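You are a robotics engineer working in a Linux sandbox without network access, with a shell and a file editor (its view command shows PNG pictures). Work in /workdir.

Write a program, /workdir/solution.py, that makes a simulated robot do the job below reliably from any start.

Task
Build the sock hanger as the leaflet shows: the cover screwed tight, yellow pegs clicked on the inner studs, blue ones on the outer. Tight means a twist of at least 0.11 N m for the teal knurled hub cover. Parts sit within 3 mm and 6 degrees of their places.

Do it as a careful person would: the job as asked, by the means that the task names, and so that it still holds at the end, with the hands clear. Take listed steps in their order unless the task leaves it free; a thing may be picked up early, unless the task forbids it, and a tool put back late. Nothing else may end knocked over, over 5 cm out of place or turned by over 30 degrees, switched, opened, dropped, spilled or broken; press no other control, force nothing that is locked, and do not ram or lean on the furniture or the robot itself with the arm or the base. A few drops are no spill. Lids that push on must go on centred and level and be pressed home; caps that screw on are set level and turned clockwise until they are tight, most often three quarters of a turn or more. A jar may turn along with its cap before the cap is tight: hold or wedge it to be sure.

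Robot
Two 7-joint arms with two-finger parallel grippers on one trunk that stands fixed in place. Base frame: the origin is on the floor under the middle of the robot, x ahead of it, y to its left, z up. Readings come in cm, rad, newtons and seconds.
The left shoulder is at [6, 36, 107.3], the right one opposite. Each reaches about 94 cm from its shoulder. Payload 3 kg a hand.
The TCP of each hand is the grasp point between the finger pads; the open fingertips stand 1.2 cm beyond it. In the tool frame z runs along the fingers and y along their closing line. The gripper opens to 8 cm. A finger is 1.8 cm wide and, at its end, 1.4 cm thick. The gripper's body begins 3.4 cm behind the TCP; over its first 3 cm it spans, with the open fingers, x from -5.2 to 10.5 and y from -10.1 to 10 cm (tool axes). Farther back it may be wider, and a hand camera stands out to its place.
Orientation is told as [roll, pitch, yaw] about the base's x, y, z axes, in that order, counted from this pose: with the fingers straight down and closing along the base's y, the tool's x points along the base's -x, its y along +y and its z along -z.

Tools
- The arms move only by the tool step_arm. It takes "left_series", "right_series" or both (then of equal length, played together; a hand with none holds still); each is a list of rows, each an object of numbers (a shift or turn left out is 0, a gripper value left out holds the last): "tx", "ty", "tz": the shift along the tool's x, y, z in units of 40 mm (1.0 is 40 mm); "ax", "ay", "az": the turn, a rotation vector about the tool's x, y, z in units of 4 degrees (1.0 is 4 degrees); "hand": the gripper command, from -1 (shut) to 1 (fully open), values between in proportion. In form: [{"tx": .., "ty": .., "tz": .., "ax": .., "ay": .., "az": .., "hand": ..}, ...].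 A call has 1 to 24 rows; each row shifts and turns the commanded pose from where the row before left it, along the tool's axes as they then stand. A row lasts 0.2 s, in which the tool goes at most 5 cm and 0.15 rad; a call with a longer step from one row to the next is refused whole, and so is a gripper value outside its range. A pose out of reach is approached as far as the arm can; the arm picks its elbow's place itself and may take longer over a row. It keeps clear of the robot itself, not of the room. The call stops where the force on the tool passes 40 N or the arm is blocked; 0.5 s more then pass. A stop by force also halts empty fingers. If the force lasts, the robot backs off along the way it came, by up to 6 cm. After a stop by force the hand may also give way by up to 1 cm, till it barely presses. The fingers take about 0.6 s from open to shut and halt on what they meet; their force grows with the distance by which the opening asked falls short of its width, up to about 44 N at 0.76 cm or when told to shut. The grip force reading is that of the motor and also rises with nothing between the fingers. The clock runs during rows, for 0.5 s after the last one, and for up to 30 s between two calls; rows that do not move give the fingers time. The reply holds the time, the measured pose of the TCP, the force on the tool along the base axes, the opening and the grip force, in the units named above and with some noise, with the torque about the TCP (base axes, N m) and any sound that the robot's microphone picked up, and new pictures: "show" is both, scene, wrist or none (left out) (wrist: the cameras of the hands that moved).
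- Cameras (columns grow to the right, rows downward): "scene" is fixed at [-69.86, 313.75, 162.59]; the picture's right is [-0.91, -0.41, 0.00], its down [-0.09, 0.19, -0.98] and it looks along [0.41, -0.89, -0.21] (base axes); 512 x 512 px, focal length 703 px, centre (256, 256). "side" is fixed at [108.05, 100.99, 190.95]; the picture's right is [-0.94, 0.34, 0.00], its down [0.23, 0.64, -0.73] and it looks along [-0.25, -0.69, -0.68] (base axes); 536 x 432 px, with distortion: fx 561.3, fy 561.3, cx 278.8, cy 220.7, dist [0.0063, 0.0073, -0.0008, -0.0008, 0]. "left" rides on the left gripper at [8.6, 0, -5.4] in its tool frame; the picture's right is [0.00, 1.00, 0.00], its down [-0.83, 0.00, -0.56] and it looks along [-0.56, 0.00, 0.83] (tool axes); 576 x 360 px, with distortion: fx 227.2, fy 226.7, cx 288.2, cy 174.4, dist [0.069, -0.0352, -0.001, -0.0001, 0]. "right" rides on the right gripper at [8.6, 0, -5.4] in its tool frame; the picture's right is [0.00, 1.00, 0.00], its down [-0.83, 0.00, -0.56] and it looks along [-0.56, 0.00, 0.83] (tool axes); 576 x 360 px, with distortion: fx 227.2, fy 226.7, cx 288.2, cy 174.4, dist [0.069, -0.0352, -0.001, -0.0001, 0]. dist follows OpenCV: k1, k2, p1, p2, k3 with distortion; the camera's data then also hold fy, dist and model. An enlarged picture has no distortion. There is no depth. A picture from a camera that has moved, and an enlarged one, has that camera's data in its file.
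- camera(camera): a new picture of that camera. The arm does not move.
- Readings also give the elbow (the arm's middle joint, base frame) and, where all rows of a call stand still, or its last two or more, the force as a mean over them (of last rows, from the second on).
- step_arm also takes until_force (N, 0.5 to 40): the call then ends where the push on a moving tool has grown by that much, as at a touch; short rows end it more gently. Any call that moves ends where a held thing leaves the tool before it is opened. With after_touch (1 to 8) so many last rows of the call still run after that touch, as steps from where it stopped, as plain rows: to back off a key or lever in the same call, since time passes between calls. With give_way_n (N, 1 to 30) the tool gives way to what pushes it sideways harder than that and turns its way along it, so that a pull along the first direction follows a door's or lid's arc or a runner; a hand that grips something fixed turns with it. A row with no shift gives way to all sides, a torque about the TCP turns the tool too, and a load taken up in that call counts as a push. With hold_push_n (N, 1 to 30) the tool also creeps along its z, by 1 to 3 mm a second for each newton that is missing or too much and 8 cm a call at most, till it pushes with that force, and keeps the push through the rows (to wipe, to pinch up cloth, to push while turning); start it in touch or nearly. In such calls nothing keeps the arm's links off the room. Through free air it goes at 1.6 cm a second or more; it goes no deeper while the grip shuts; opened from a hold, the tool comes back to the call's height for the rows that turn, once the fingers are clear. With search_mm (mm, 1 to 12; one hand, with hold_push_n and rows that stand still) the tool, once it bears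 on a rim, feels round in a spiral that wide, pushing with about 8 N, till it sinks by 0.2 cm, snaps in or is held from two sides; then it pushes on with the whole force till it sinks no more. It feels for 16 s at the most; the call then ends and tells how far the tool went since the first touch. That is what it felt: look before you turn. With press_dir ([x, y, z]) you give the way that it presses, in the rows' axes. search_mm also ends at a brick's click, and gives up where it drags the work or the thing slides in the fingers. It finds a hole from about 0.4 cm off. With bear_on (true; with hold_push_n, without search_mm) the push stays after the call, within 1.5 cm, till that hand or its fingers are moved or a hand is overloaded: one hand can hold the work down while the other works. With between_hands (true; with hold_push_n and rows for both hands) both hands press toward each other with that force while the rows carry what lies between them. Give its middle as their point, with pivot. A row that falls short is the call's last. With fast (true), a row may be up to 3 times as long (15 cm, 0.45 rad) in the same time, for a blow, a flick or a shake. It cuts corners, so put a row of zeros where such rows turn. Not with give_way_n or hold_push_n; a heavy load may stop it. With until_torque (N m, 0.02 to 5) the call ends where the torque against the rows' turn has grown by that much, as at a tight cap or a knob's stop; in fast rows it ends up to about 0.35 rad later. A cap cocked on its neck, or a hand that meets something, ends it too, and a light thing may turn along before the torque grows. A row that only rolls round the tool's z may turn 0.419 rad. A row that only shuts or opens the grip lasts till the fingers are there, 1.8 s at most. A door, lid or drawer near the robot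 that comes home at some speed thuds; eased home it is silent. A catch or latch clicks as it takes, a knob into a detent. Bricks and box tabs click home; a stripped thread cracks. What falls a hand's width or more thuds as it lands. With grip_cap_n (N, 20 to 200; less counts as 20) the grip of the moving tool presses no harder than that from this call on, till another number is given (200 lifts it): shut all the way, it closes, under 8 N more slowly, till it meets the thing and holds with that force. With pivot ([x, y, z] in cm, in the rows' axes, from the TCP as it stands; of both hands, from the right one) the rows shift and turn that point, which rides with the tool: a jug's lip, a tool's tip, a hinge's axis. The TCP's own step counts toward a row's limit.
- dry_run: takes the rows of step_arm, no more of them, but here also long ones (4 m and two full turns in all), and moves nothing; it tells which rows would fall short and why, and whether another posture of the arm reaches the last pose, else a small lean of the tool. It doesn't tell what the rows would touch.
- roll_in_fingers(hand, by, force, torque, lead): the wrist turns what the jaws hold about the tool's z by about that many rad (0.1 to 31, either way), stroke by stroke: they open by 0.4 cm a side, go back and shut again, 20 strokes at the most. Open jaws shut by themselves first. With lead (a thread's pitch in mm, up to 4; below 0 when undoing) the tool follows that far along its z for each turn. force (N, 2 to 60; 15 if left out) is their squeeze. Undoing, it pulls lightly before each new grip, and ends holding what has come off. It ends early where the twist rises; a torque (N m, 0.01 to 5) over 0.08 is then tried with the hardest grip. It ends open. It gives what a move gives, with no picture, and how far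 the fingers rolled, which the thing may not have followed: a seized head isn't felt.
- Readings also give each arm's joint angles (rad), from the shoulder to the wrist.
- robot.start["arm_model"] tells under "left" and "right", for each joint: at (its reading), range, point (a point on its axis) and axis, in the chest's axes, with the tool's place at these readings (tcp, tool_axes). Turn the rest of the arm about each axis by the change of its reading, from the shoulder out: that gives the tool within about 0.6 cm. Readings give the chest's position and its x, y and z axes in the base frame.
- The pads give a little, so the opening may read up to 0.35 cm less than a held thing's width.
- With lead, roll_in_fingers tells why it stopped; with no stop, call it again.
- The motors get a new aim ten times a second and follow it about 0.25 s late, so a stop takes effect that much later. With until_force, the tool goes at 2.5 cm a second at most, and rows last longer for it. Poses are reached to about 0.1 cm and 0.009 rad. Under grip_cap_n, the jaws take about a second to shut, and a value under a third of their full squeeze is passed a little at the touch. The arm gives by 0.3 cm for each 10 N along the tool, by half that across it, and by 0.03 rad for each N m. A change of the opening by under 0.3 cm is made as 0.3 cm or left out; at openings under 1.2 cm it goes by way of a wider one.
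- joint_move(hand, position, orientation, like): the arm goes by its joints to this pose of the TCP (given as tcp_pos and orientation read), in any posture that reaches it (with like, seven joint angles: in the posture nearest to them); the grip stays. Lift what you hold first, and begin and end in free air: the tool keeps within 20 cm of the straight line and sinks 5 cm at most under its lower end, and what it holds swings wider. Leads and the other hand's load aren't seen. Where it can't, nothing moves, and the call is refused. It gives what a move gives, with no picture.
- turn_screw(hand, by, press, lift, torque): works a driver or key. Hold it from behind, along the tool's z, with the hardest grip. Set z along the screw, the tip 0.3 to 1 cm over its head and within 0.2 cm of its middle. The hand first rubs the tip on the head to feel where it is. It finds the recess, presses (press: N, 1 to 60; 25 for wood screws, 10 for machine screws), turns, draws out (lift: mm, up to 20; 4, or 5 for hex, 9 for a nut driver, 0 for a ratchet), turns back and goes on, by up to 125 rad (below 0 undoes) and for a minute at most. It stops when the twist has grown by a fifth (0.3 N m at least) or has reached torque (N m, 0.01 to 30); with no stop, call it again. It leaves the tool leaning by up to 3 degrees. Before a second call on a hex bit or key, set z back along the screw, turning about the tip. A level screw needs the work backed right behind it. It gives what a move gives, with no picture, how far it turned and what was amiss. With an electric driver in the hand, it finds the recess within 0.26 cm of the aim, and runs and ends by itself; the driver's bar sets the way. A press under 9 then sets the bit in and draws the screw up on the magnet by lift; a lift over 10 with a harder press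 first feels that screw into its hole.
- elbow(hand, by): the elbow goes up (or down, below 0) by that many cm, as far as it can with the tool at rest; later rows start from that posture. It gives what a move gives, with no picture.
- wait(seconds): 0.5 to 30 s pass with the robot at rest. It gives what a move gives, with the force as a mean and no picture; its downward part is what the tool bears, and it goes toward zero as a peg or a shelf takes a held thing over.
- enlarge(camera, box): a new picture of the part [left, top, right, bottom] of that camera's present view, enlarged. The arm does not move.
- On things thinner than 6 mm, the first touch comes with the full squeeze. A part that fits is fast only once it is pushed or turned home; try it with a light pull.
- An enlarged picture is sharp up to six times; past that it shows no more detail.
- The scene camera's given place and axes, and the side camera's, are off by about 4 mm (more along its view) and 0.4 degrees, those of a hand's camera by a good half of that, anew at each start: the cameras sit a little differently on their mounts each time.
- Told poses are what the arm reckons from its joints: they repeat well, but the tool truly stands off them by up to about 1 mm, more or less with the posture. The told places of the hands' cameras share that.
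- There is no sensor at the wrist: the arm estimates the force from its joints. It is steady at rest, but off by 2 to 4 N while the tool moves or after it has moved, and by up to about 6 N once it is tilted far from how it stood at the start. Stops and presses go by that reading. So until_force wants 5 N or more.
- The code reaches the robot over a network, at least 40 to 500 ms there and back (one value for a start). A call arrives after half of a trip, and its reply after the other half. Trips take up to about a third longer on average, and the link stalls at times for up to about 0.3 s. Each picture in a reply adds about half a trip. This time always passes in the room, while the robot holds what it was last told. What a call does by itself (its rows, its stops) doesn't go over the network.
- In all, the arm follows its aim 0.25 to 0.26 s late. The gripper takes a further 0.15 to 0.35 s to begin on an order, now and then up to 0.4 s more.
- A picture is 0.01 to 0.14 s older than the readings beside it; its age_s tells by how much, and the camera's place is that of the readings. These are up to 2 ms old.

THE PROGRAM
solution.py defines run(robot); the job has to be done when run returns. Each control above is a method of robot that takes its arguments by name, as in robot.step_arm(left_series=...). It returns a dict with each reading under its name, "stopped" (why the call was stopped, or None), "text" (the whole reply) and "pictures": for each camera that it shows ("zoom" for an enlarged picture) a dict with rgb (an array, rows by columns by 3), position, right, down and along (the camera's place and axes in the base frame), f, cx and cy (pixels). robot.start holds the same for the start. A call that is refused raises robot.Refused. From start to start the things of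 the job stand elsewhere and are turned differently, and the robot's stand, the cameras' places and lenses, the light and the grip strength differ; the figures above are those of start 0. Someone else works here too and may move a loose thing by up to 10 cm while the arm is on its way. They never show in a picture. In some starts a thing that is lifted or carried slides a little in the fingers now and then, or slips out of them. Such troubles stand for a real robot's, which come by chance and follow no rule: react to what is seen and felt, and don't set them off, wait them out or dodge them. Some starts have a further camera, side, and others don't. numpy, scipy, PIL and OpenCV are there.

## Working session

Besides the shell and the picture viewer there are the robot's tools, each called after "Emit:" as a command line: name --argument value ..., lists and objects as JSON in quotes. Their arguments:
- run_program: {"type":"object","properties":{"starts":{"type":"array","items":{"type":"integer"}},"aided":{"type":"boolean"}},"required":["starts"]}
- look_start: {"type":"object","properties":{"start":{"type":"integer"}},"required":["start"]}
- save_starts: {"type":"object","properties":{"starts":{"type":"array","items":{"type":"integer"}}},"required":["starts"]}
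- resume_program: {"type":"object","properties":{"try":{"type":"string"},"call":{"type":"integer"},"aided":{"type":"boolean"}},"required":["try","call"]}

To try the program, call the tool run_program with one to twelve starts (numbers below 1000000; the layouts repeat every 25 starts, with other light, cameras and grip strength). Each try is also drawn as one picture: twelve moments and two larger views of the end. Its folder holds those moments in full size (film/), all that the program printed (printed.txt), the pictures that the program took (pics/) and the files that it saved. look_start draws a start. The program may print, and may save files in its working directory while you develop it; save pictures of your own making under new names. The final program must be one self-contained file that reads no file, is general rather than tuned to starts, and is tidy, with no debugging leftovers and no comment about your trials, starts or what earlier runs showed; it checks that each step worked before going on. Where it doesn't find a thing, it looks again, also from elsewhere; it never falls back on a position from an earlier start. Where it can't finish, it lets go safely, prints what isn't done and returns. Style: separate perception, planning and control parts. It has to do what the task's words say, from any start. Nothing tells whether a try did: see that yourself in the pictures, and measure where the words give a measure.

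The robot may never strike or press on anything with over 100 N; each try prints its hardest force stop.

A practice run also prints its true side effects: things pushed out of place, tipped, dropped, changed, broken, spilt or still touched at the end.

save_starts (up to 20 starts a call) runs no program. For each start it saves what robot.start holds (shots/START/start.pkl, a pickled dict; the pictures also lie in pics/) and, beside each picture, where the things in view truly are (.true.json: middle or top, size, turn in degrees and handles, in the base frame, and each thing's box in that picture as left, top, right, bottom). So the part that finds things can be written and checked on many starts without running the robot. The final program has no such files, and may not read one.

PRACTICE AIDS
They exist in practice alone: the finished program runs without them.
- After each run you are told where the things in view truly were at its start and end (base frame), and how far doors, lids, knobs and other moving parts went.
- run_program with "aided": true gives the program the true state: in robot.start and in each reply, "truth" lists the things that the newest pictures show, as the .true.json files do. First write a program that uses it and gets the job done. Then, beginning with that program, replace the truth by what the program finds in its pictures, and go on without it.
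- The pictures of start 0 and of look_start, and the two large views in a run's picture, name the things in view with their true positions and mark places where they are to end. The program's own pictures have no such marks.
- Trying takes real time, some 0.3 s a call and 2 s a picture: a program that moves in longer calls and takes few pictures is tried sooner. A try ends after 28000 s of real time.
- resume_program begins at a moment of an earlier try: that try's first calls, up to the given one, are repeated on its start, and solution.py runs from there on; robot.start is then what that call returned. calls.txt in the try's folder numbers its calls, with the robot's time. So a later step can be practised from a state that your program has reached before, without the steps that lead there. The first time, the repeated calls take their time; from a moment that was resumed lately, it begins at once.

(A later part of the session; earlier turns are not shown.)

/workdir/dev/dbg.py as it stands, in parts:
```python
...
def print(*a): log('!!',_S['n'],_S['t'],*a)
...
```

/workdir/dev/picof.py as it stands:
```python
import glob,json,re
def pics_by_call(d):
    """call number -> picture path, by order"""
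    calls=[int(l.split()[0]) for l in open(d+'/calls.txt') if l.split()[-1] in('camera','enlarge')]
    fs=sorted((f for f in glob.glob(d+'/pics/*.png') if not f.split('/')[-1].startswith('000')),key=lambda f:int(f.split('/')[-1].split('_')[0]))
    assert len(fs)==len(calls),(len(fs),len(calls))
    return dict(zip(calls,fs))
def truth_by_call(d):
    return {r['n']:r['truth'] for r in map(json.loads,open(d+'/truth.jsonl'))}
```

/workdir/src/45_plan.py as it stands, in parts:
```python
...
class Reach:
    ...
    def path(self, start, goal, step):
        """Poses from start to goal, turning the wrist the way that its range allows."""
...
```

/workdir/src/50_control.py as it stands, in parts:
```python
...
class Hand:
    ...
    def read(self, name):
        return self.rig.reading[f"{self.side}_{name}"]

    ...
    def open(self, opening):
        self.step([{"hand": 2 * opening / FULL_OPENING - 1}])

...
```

View /tmp/a.png

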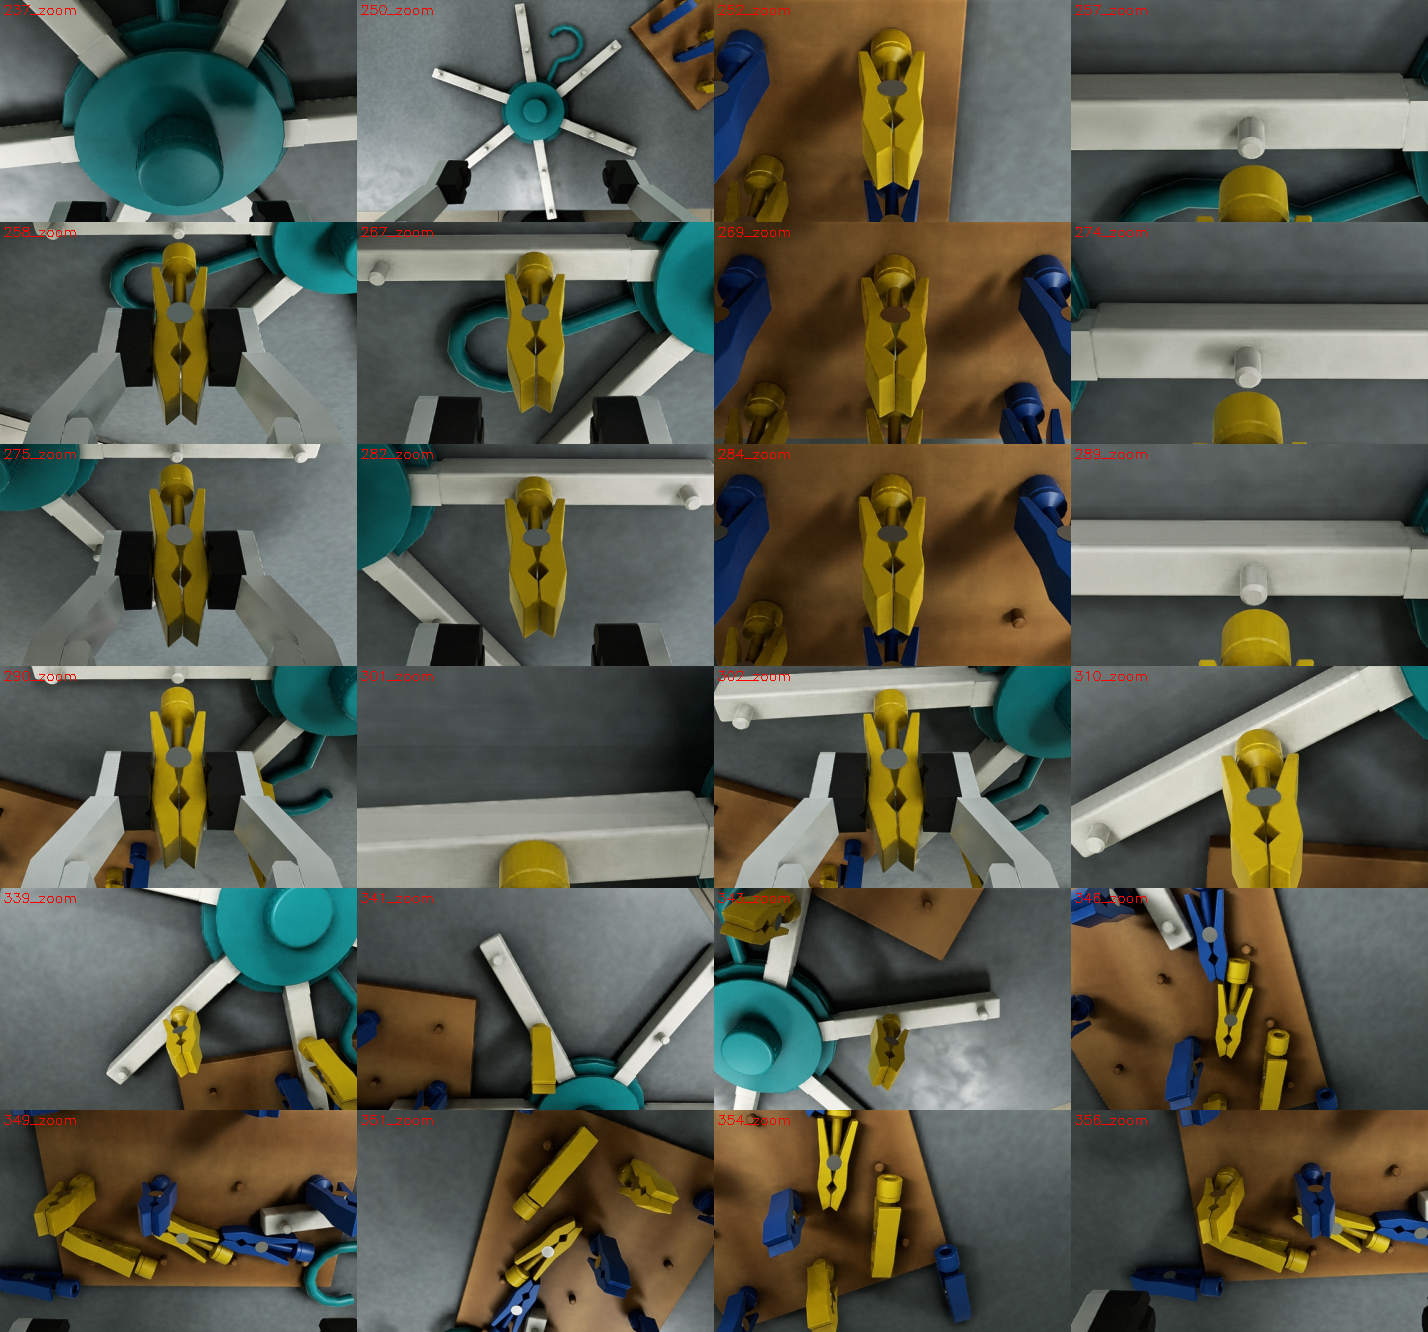

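View /tmp/b.png

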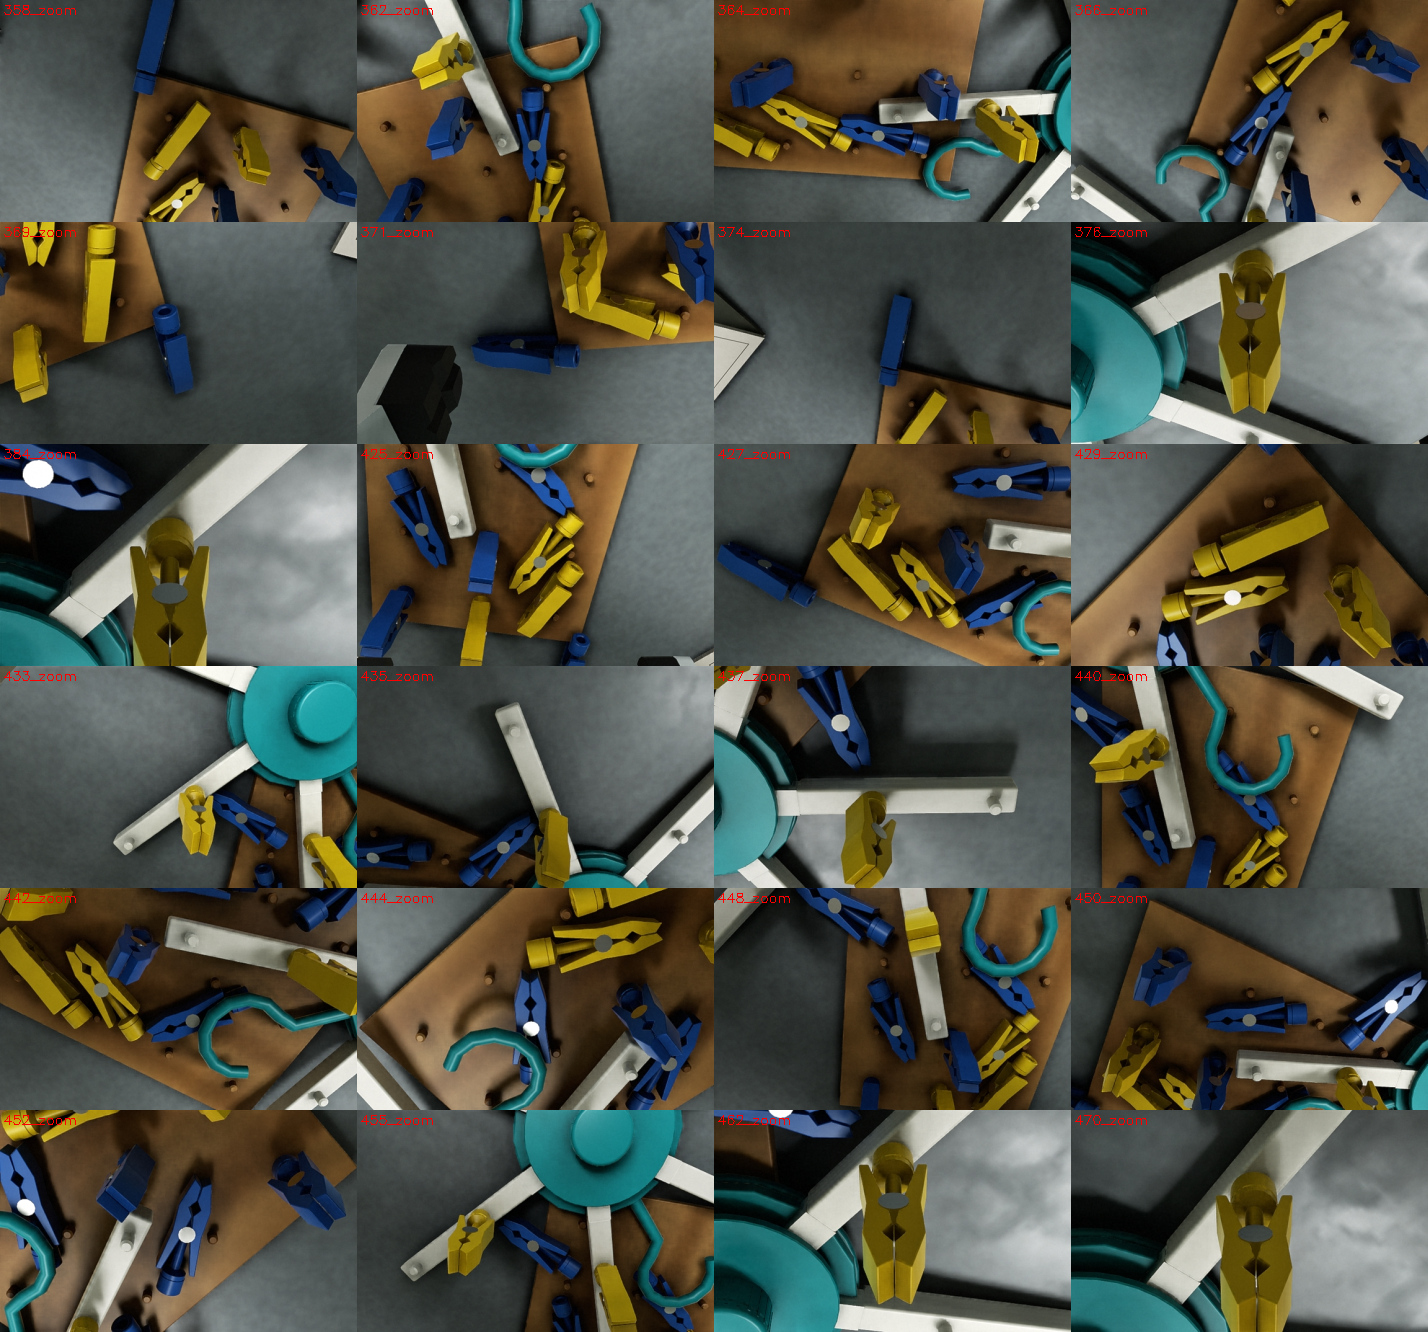

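```bash
cd /workdir && python3 - <<'E'
import sys; sys.path.insert(0,'dev')
from picof import *
m=pics_by_call('runs/033_start805')
L=open('runs/033_start805/calls.txt').read().split('\n')
for l in L:
    if not l: continue
    n=int(l.split()[0])
    if 238<=n<=305: print(l, m.get(n,'').split('/')[-1])
E
cat src/50_control.py
```

```text
238 429.9 s step_arm 
239 431.0 s step_arm 
240 432.3 s step_arm 
241 433.4 s step_arm 
242 434.5 s step_arm 
243 434.7 s enlarge 282_zoom.png
244 438.8 s step_arm 
245 439.0 s enlarge 284_zoom.png
246 443.3 s step_arm 
247 444.6 s step_arm 
248 448.3 s step_arm 
249 448.5 s enlarge 289_zoom.png
250 448.8 s enlarge 290_zoom.png
251 450.2 s step_arm 
252 451.3 s step_arm 
253 452.4 s step_arm 
254 453.5 s step_arm 
255 454.6 s step_arm 
256 456.9 s step_arm 
257 458.0 s step_arm 
258 459.1 s step_arm 
259 460.6 s step_arm 
260 461.6 s step_arm 
261 461.8 s enlarge 301_zoom.png
262 462.1 s enlarge 302_zoom.png
263 464.0 s step_arm 
264 466.1 s step_arm 
265 467.4 s step_arm 
266 468.5 s step_arm 
267 470.6 s step_arm 
268 471.9 s step_arm 
269 472.1 s enlarge 310_zoom.png
270 473.9 s step_arm 
271 479.4 s step_arm 
272 481.3 s step_arm 
273 481.5 s camera 314_right.png
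274 483.9 s step_arm 
275 484.0 s camera 316_right.png
276 488.4 s step_arm 
277 492.6 s step_arm 
278 492.8 s camera 319_left.png
279 494.4 s step_arm 
280 494.6 s camera 322_left.png
281 496.7 s step_arm 
282 496.9 s camera 324_left.png
283 499.1 s step_arm 
284 499.2 s camera 326_left.png
285 502.6 s step_arm 
286 502.8 s camera 328_left.png
287 507.1 s step_arm 
288 511.2 s step_arm 
289 511.4 s camera 331_right.png
290 512.9 s step_arm 
291 513.1 s camera 333_right.png
292 516.5 s step_arm 
293 516.7 s camera 335_right.png
294 528.0 s step_arm 
295 530.1 s step_arm 
296 530.3 s enlarge 339_zoom.png
297 533.9 s step_arm 
298 534.1 s enlarge 341_zoom.png
299 537.8 s step_arm 
300 537.9 s enlarge 343_zoom.png
301 553.0 s step_arm 
302 554.7 s step_arm 
303 554.9 s enlarge 346_zoom.png
304 558.5 s step_arm 
305 558.7 s enlarge 349_zoom.png
# ============================================================================
# Control
# ============================================================================

FULL_OPENING = 8.0


class Mishap(Exception):
    """A step did not go as planned; the table has to be looked over again."""


class Load:
    """A thing in the jaws, with its pose in the tool's frame."""

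    def __init__(self, thing, held, grip):
        self.thing, self.held, self.grip = thing, held, grip


class Hand:
    """One arm with its gripper and camera; `misgivings` make the grips dearer that have lately ended in a mishap."""

    # How far (cm) the tool gives way outward for each newton with which it presses down.
    GIVE = 0.013

    def __init__(self, rig, side):
        self.rig, self.side = rig, side
        start = rig.reading
        self.reach = Reach(np.array(start["chest position"]) + start["arm_model"][side]["point"][0])
        self.lens = start["pictures"][side]
        self.mount, self.calibrated = np.zeros(6), False
        self.bias, self.offset, self.skew = np.zeros(3), np.zeros(3), np.eye(3)
        self.load = self.last_grip = None
        self.pressing = False
        self.misgivings = collections.Counter()

    def read(self, name):
        return self.rig.reading[f"{self.side}_{name}"]

    @property
    def position(self):
        return self.read("tcp_pos") + self.offset + self.bias

    @property
    def pose(self):
        """The tool's pose as read, brought in line with the camera's place in the last picture."""
        turn = Rotation.from_euler("xyz", self.read("orientation")).as_matrix()
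        return frame(self.position, self.skew @ turn @ FINGERS_DOWN)

    @property
    def width(self):
        return self.read("grip_width")

    @property
    def push(self):
        """The force with which the tool presses down."""
        return self.read("force")[2]

    @property
    def twisted(self):
        """Whether the upper arm has rolled so far that the shoulder's joints may run out of range."""
        return abs(self.read("joint angles")[2]) > 1.0

    @property
    def holding(self):
        return abs(self.width - self.load.grip.width) < self.load.grip.play

    @property
    def load_pose(self):
        return self.pose @ self.load.held

    def tool_for(self, pose):
        """The tool's pose that puts the load at this pose."""
        return pose @ inverse(self.load.held)

    def step(self, rows, **options):
        """Plays rows; tells whether nothing stopped them and none fell short."""
        reply = self.rig.call("step_arm", **{f"{self.side}_series": rows}, **options)
        return not reply["stopped"] and "out of reach" not in reply["text"]

    def move(self, *goals, step=4.5, opening=None, **options):
        """Goes through the poses by `step` cm a row, halting at each; tells whether nothing stopped it."""
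        poses = [self.pose]
        for goal in goals:
            poses += self.reach.path(poses[-1], goal, step) + [goal]
        poses.pop()
        for first in range(1, len(poses), 24):
            rows, last = [], poses[first - 1]
            for pose in poses[first:first + 24]:
                change = inverse(last) @ pose
                values = np.concatenate([change[:3, 3] / 4, np.degrees(rotvec(change[:3, :3])) / 4])
                rows.append(dict(zip(("tx", "ty", "tz", "ax", "ay", "az"), map(float, values))))
                if opening is not None:
                    rows[-1]["hand"] = 2 * opening / FULL_OPENING - 1
                last = pose
            if not self.step(rows, **options):
                return False
        return True

    def shift_rows(self, shift, count):
        shift = self.pose[:3, :3].T @ shift / (4 * count)
        return [dict(zip(("tx", "ty", "tz"), map(float, shift)))] * count

    def nudge(self, x=0.0, y=0.0, z=0.0, step=0.5):
        """Shifts the commanded pose along the base axes, whatever the tool bears on."""
        count = min(max(1, math.ceil(math.hypot(x, y, z) / step)), 23)
        return self.step(self.shift_rows((x, y, z), count) + [{}])

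    def lower(self, pose):
        """Goes gently down to a pose, or till the load bears on something."""
        if not self.move(pose, step=0.4, until_force=9):
            self.nudge(z=max(self.push - 2, 0) / 30)

    def settle(self, pose):
        """Brings the load to a pose as closely as the arm can."""
        if not self.move(self.tool_for(pose), step=1.5):
            raise Mishap(f"the {self.load.thing.kind} part cannot be brought to its place")
        for _ in range(4):
            error = pose[:3, 3] - self.load_pose[:3, 3]
            if math.hypot(*error[:2]) < 0.055 and abs(error[2]) < 0.08:
                break
            self.nudge(*(0.7 * error))

    def press(self, push, **options):
        """Presses on what lies under the tool without sliding over it; returns how far the arm gives way outward."""
        give = self.GIVE * push * heading(self.reach.bearing(self.position))
        self.step(self.shift_rows((*-give, 0), 2) + [{}] * 2, hold_push_n=push, **options)
        return give

    def ease_off(self, give):
        """Ends a press, again without sliding."""
        self.nudge(*give, max(self.push - 2, 0) / 20)

    def screw(self, angle, push, torque):
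        """Turns the tool clockwise about its axis while pressing down, at most till the twist has grown by `torque`."""
        give, count = self.press(push), min(math.ceil(abs(angle) / 0.05), 24)
        if self.step([{"az": math.degrees(angle) / (4 * count)}] * count, hold_push_n=push, until_torque=torque):
            self.ease_off(give)

    def untwist(self, pose):
        """Goes to a pose in free air by the joints, in the posture with the elbow straight up."""
        out = pose[:2, 3] - self.reach.shoulder[:2]
        like = [-self.reach.sign * math.atan2(out[1], out[0]), 0.2, 0.0, 2.0, 0.0, 1.0, -1.0]
        self.rig.call("joint_move", hand=self.side, position=pose[:3, 3].tolist(),
                      orientation=[0.0, 0.0, tool_angles(pose)[0]], like=like)

    def open(self, opening):
        self.step([{"hand": 2 * opening / FULL_OPENING - 1}])

    def view_of(self, picture):
        view = View(dict(picture, position=picture["position"] + self.bias), self.mount)
        view.tool = view.told @ inverse(CAMERA_IN_TOOL)
        view.blockers = [(Shape(screens=gripper_pieces(self.width)), view.tool)]
        self.offset = self.offset + view.tool[:3, 3] - self.position
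        self.skew = rotation(rotvec(view.tool[:3, :3] @ self.pose[:3, :3].T @ self.skew))
        return view

    def picture(self):
        return self.view_of(self.rig.call("camera", camera=self.side)["pictures"][self.side])

    def close_up(self, points, border=0.5):
        """An enlarged picture that holds these points."""
        camera = self.pose @ CAMERA_IN_TOOL
        wide = View(dict(self.lens, position=camera[:3, 3], right=camera[:3, 0], down=camera[:3, 1],
                         along=camera[:3, 2]), self.mount)
        pixels = np.clip(wide.project(points), 0, wide.size)
        half = np.ptp(pixels, axis=0) / 2 + border * wide.scale(np.mean(points, axis=0))
        half = wide.size / 2 * np.clip((2 * half / wide.size).max(), 1 / 6, 1)
        middle = np.clip((pixels.min(0) + pixels.max(0)) / 2, half, wide.size - half)
        corners = [int(v) for v in np.concatenate([middle - half, middle + half]).round()]
        return self.view_of(self.rig.call("enlarge", camera=self.side, box=corners)["pictures"]["zoom"])


class Rig:
    """The robot with its latest readings."""

    def __init__(self, robot):
        self.robot, self.reading = robot, dict(robot.start)
        self.left, self.right = self.hands = Hand(self, "left"), Hand(self, "right")

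    def call(self, name, **arguments):
        try:
            reply = getattr(self.robot, name)(**arguments)
        except self.robot.Refused as refusal:
            raise Mishap(f"the robot refused a call: {refusal}") from None
        self.reading.update(reply)
        return reply

    def heard(self, sound):
        return any(line.startswith("heard") and sound in line for line in self.reading["text"].splitlines())
```

```bash
cd /workdir && cat dev/mk.sh; ls dev; cat dev/ed.py; cat dev/sum.sh; ls runs/031_start737; cat dev/e12.py 2>/dev/null | head -80
```

```text
#!/bin/bash
# mk.sh experiment.py : build solution.py from src + dbg + experiment
cd /workdir; cat src/*.py dev/dbg.py "$@" > solution.py; python3 -m py_compile solution.py
base.py
dbg.py
e1.py
e10.py
e11.py
e12.py
e13.py
e2.py
e3.py
e4.py
e5.py
e6.py
e7.py
e8.py
e9.py
ed.py
fitpeg.py
geo.py
hard.txt
ik.py
layouts.pkl
lib.py
mk.sh
mont.py
off.py
picof.py
r1.py
sk1.py
slip.py
sum.py
sum.sh
t1.py
t10.py
t11.py
t12.py
t13.py
t14.py
t15.py
t16.py
t17.py
t18.py
t19.py
t2.py
t20.py
t21.py
t22.py
t23.py
t24.py
t25.py
t26.py
t27.py
t28.py
t29.py
t3.py
t4.py
t5.py
t6.py
t7.py
t8.py
t9.py
def sub(p,a,b,n=1):
    s=open(p).read(); assert a in s,(p,a); open(p,'w').write(s.replace(a,b,n))
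def between(p,a,b,new):
    s=open(p).read(); i=s.index(a); j=s.index(b,i); open(p,'w').write(s[:i]+new+s[j:])
G,B,P,C,H,J=['/workdir/src/'+f for f in ('25_parts.py','42_bench.py','45_plan.py','50_control.py','55_handling.py','60_job.py')]
#!/bin/bash
# sum.sh NNN : one line per start of a dev run
for s in /workdir/runs/$1_*; do echo $(basename $s) $(grep -c DROP $s/log.txt) drops $(grep -c '^> straighten' $s/log.txt) straighten $(grep -c '^> carry_hanger' $s/log.txt) carries $(grep '!!' $s/log.txt | tail -1) $(grep HANGER $s/log.txt | tail -1 | grep -o 'skews \[[^]]*\]'); done
cat /workdir/runs/$1_*/log.txt | grep '^!!' | sed 's/^!! [0-9]* [^ ]* //' | sort | uniq -c | sort -rn
bench0118.pkl
calls.txt
film
film.png
log.txt
ov0056_arm.jpg
ov0069_arm.jpg
ov0083_arm.jpg
ov0097_arm.jpg
ov0112_arm.jpg
ov0134_arm.jpg
ov0168_scan0.jpg
ov0168_scan1.jpg
ov0168_scan2.jpg
ov0175_scan0.jpg
ov0175_scan1.jpg
ov0175_scan2.jpg
ov0213_scan0.jpg
ov0213_scan1.jpg
ov0213_scan2.jpg
ov0220_cover.jpg
ov0265_hanger.jpg
ov0286_peg.jpg
ov0350_peg.jpg
ov0468_peg.jpg
pics
printed.txt
scan0168.pkl
scan0175.pkl
scan0213.pkl
solution.py
survey0010.pkl
survey0039.pkl
survey0160.pkl
survey0206.pkl
survey0625.pkl
truth.jsonl
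DROP.update(arm=0.12,cover=0.3,yellow=0.3,blue=0.3); _D['left']=5
```

```bash
cd /workdir && cat > solution.py <<'E'
import numpy as np, cv2
def show(tag, r):
    print(tag, [l for l in r["text"].splitlines() if l.startswith(("heard","t:","right_tcp","right_force","right_grip_w","stop"))], r.get("stopped"))
def run(robot):
    show("256", robot.start)
    for k in range(3):
        r = robot.step_arm(right_series=[{"tz": 0.15/4}, {}])
        show("press", r)
        if r["right_force"][2] > 26: break
    r = robot.step_arm(right_series=[{"tz": -0.3/4}]*3+[{}])
    show("relieve", r)
    r = robot.step_arm(right_series=[{"tz": -0.75/4}]*3, show="wrist")
    show("lift", r)
E
```

```text
(no output)
```

Emit:
resume_program --try "033_start805" --call 256

```text
start 805: the program ran to its end; ended at 463 s after 5 calls; force stops 0; side effects: octo yellow2 is still touched; picture: runs/034_start805/film.png
truly, at the start (base frame, cm): teal hanger hub middle [79.1, -0.5, 75.3], turned -82.0 degrees; white hanger arm middle [57.6, 32.6, 75.1], turned -86.0 degrees; white hanger arm middle [64.0, 24.4, 75.1], turned -83.0 degrees; white hanger arm middle [71.6, 22.8, 75.1], turned -94.0 degrees; white hanger arm middle [76.5, 29.7, 75.1], turned -93.0 degrees; white hanger arm middle [90.4, 23.5, 75.1], turned -92.0 degrees; white hanger arm middle [83.0, 30.3, 75.1], turned -89.0 degrees; teal knurled hub cover middle [60.5, -30.1, 75.0], turned -82.0 degrees; yellow hanger peg middle [70.7, -19.7, 78.0], turned -51.0 degrees; yellow hanger peg middle [84.4, -28.0, 78.0], turned -51.0 degrees; yellow hanger peg middle [77.0, -27.5, 78.0], turned -51.0 degrees; yellow hanger peg middle [78.1, -20.2, 78.0], turned -51.0 degrees; yellow hanger peg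 middle [82.4, -16.7, 78.0], turned -51.0 degrees; yellow hanger peg middle [85.6, -20.6, 78.0], turned -51.0 degrees; blue hanger peg middle [73.9, -23.6, 78.0], turned -51.0 degrees; blue hanger peg middle [80.1, -31.4, 78.0], turned -51.0 degrees
truly, at the end (base frame, cm): teal hanger hub middle [71.3, 2.8, 76.9], turned -115.0 degrees; white hanger arm middle [76.1, 5.8, 76.3], turned 7.0 degrees; white hanger arm middle [58.2, 3.7, 77.2], turned -171.0 degrees; white hanger arm middle [63.5, -3.4, 77.6], turned -113.0 degrees; white hanger arm middle [72.5, -2.4, 77.2], turned -51.0 degrees; white hanger arm middle [70.6, 13.0, 75.8], turned 69.0 degrees; white hanger arm middle [61.7, 12.0, 76.3], turned 128.0 degrees; teal knurled hub cover middle [67.2, 4.9, 78.0], turned 24.0 degrees; yellow hanger peg middle [72.6, -1.9, 80.6], turned -51.0 degrees; yellow hanger peg middle [84.4, -28.0, 78.0], turned -51.0 degrees; yellow hanger peg middle [63.5, -3.0, 81.1], turned -112.0 degrees; yellow hanger peg middle [62.0, 12.2, 79.7], turned -53.0 degrees; yellow hanger peg middle [82.4, -16.7, 78.0], turned -51.0 degrees; yellow hanger peg middle [85.6, -20.6, 78.0], turned -51.0 degrees; blue hanger peg middle [73.8, -23.6, 78.0], turned -51.0 degrees; blue hanger peg middle [75.0, -16.3, 78.0], turned -51.0 degrees
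256 ['t: 456.9', 'right_tcp_pos: [63.51, -2.8, 80.93]', 'right_force: [-3.9, -1.8, 23.5]', 'right_grip_width: 1.68'] None
press ['t: 458.0', 'right_tcp_pos: [63.54, -2.8, 80.93]', 'right_force: [-4.2, -0.9, 25.2]', 'right_grip_width: 1.68'] None
press ['t: 459.1', 'right_tcp_pos: [63.59, -2.78, 80.88]', 'right_force: [2.7, 1.4, 9.9]', 'right_grip_width: 1.68'] None
press ['t: 460.1', 'right_tcp_pos: [63.63, -2.87, 80.05]', 'right_force: [1.4, -1.3, 14.6]', 'right_grip_width: 1.68', 'heard: snap'] None
relieve ['t: 461.7', 'right_tcp_pos: [63.41, -2.95, 80.18]', 'right_force: [1.1, -0.1, 1.5]', 'right_grip_width: 1.68'] None
lift ['t: 462.9', 'right_tcp_pos: [63.36, -2.96, 82.54]', 'right_force: [1.6, 0.3, -0.7]', 'right_grip_width: 1.68'] None
```

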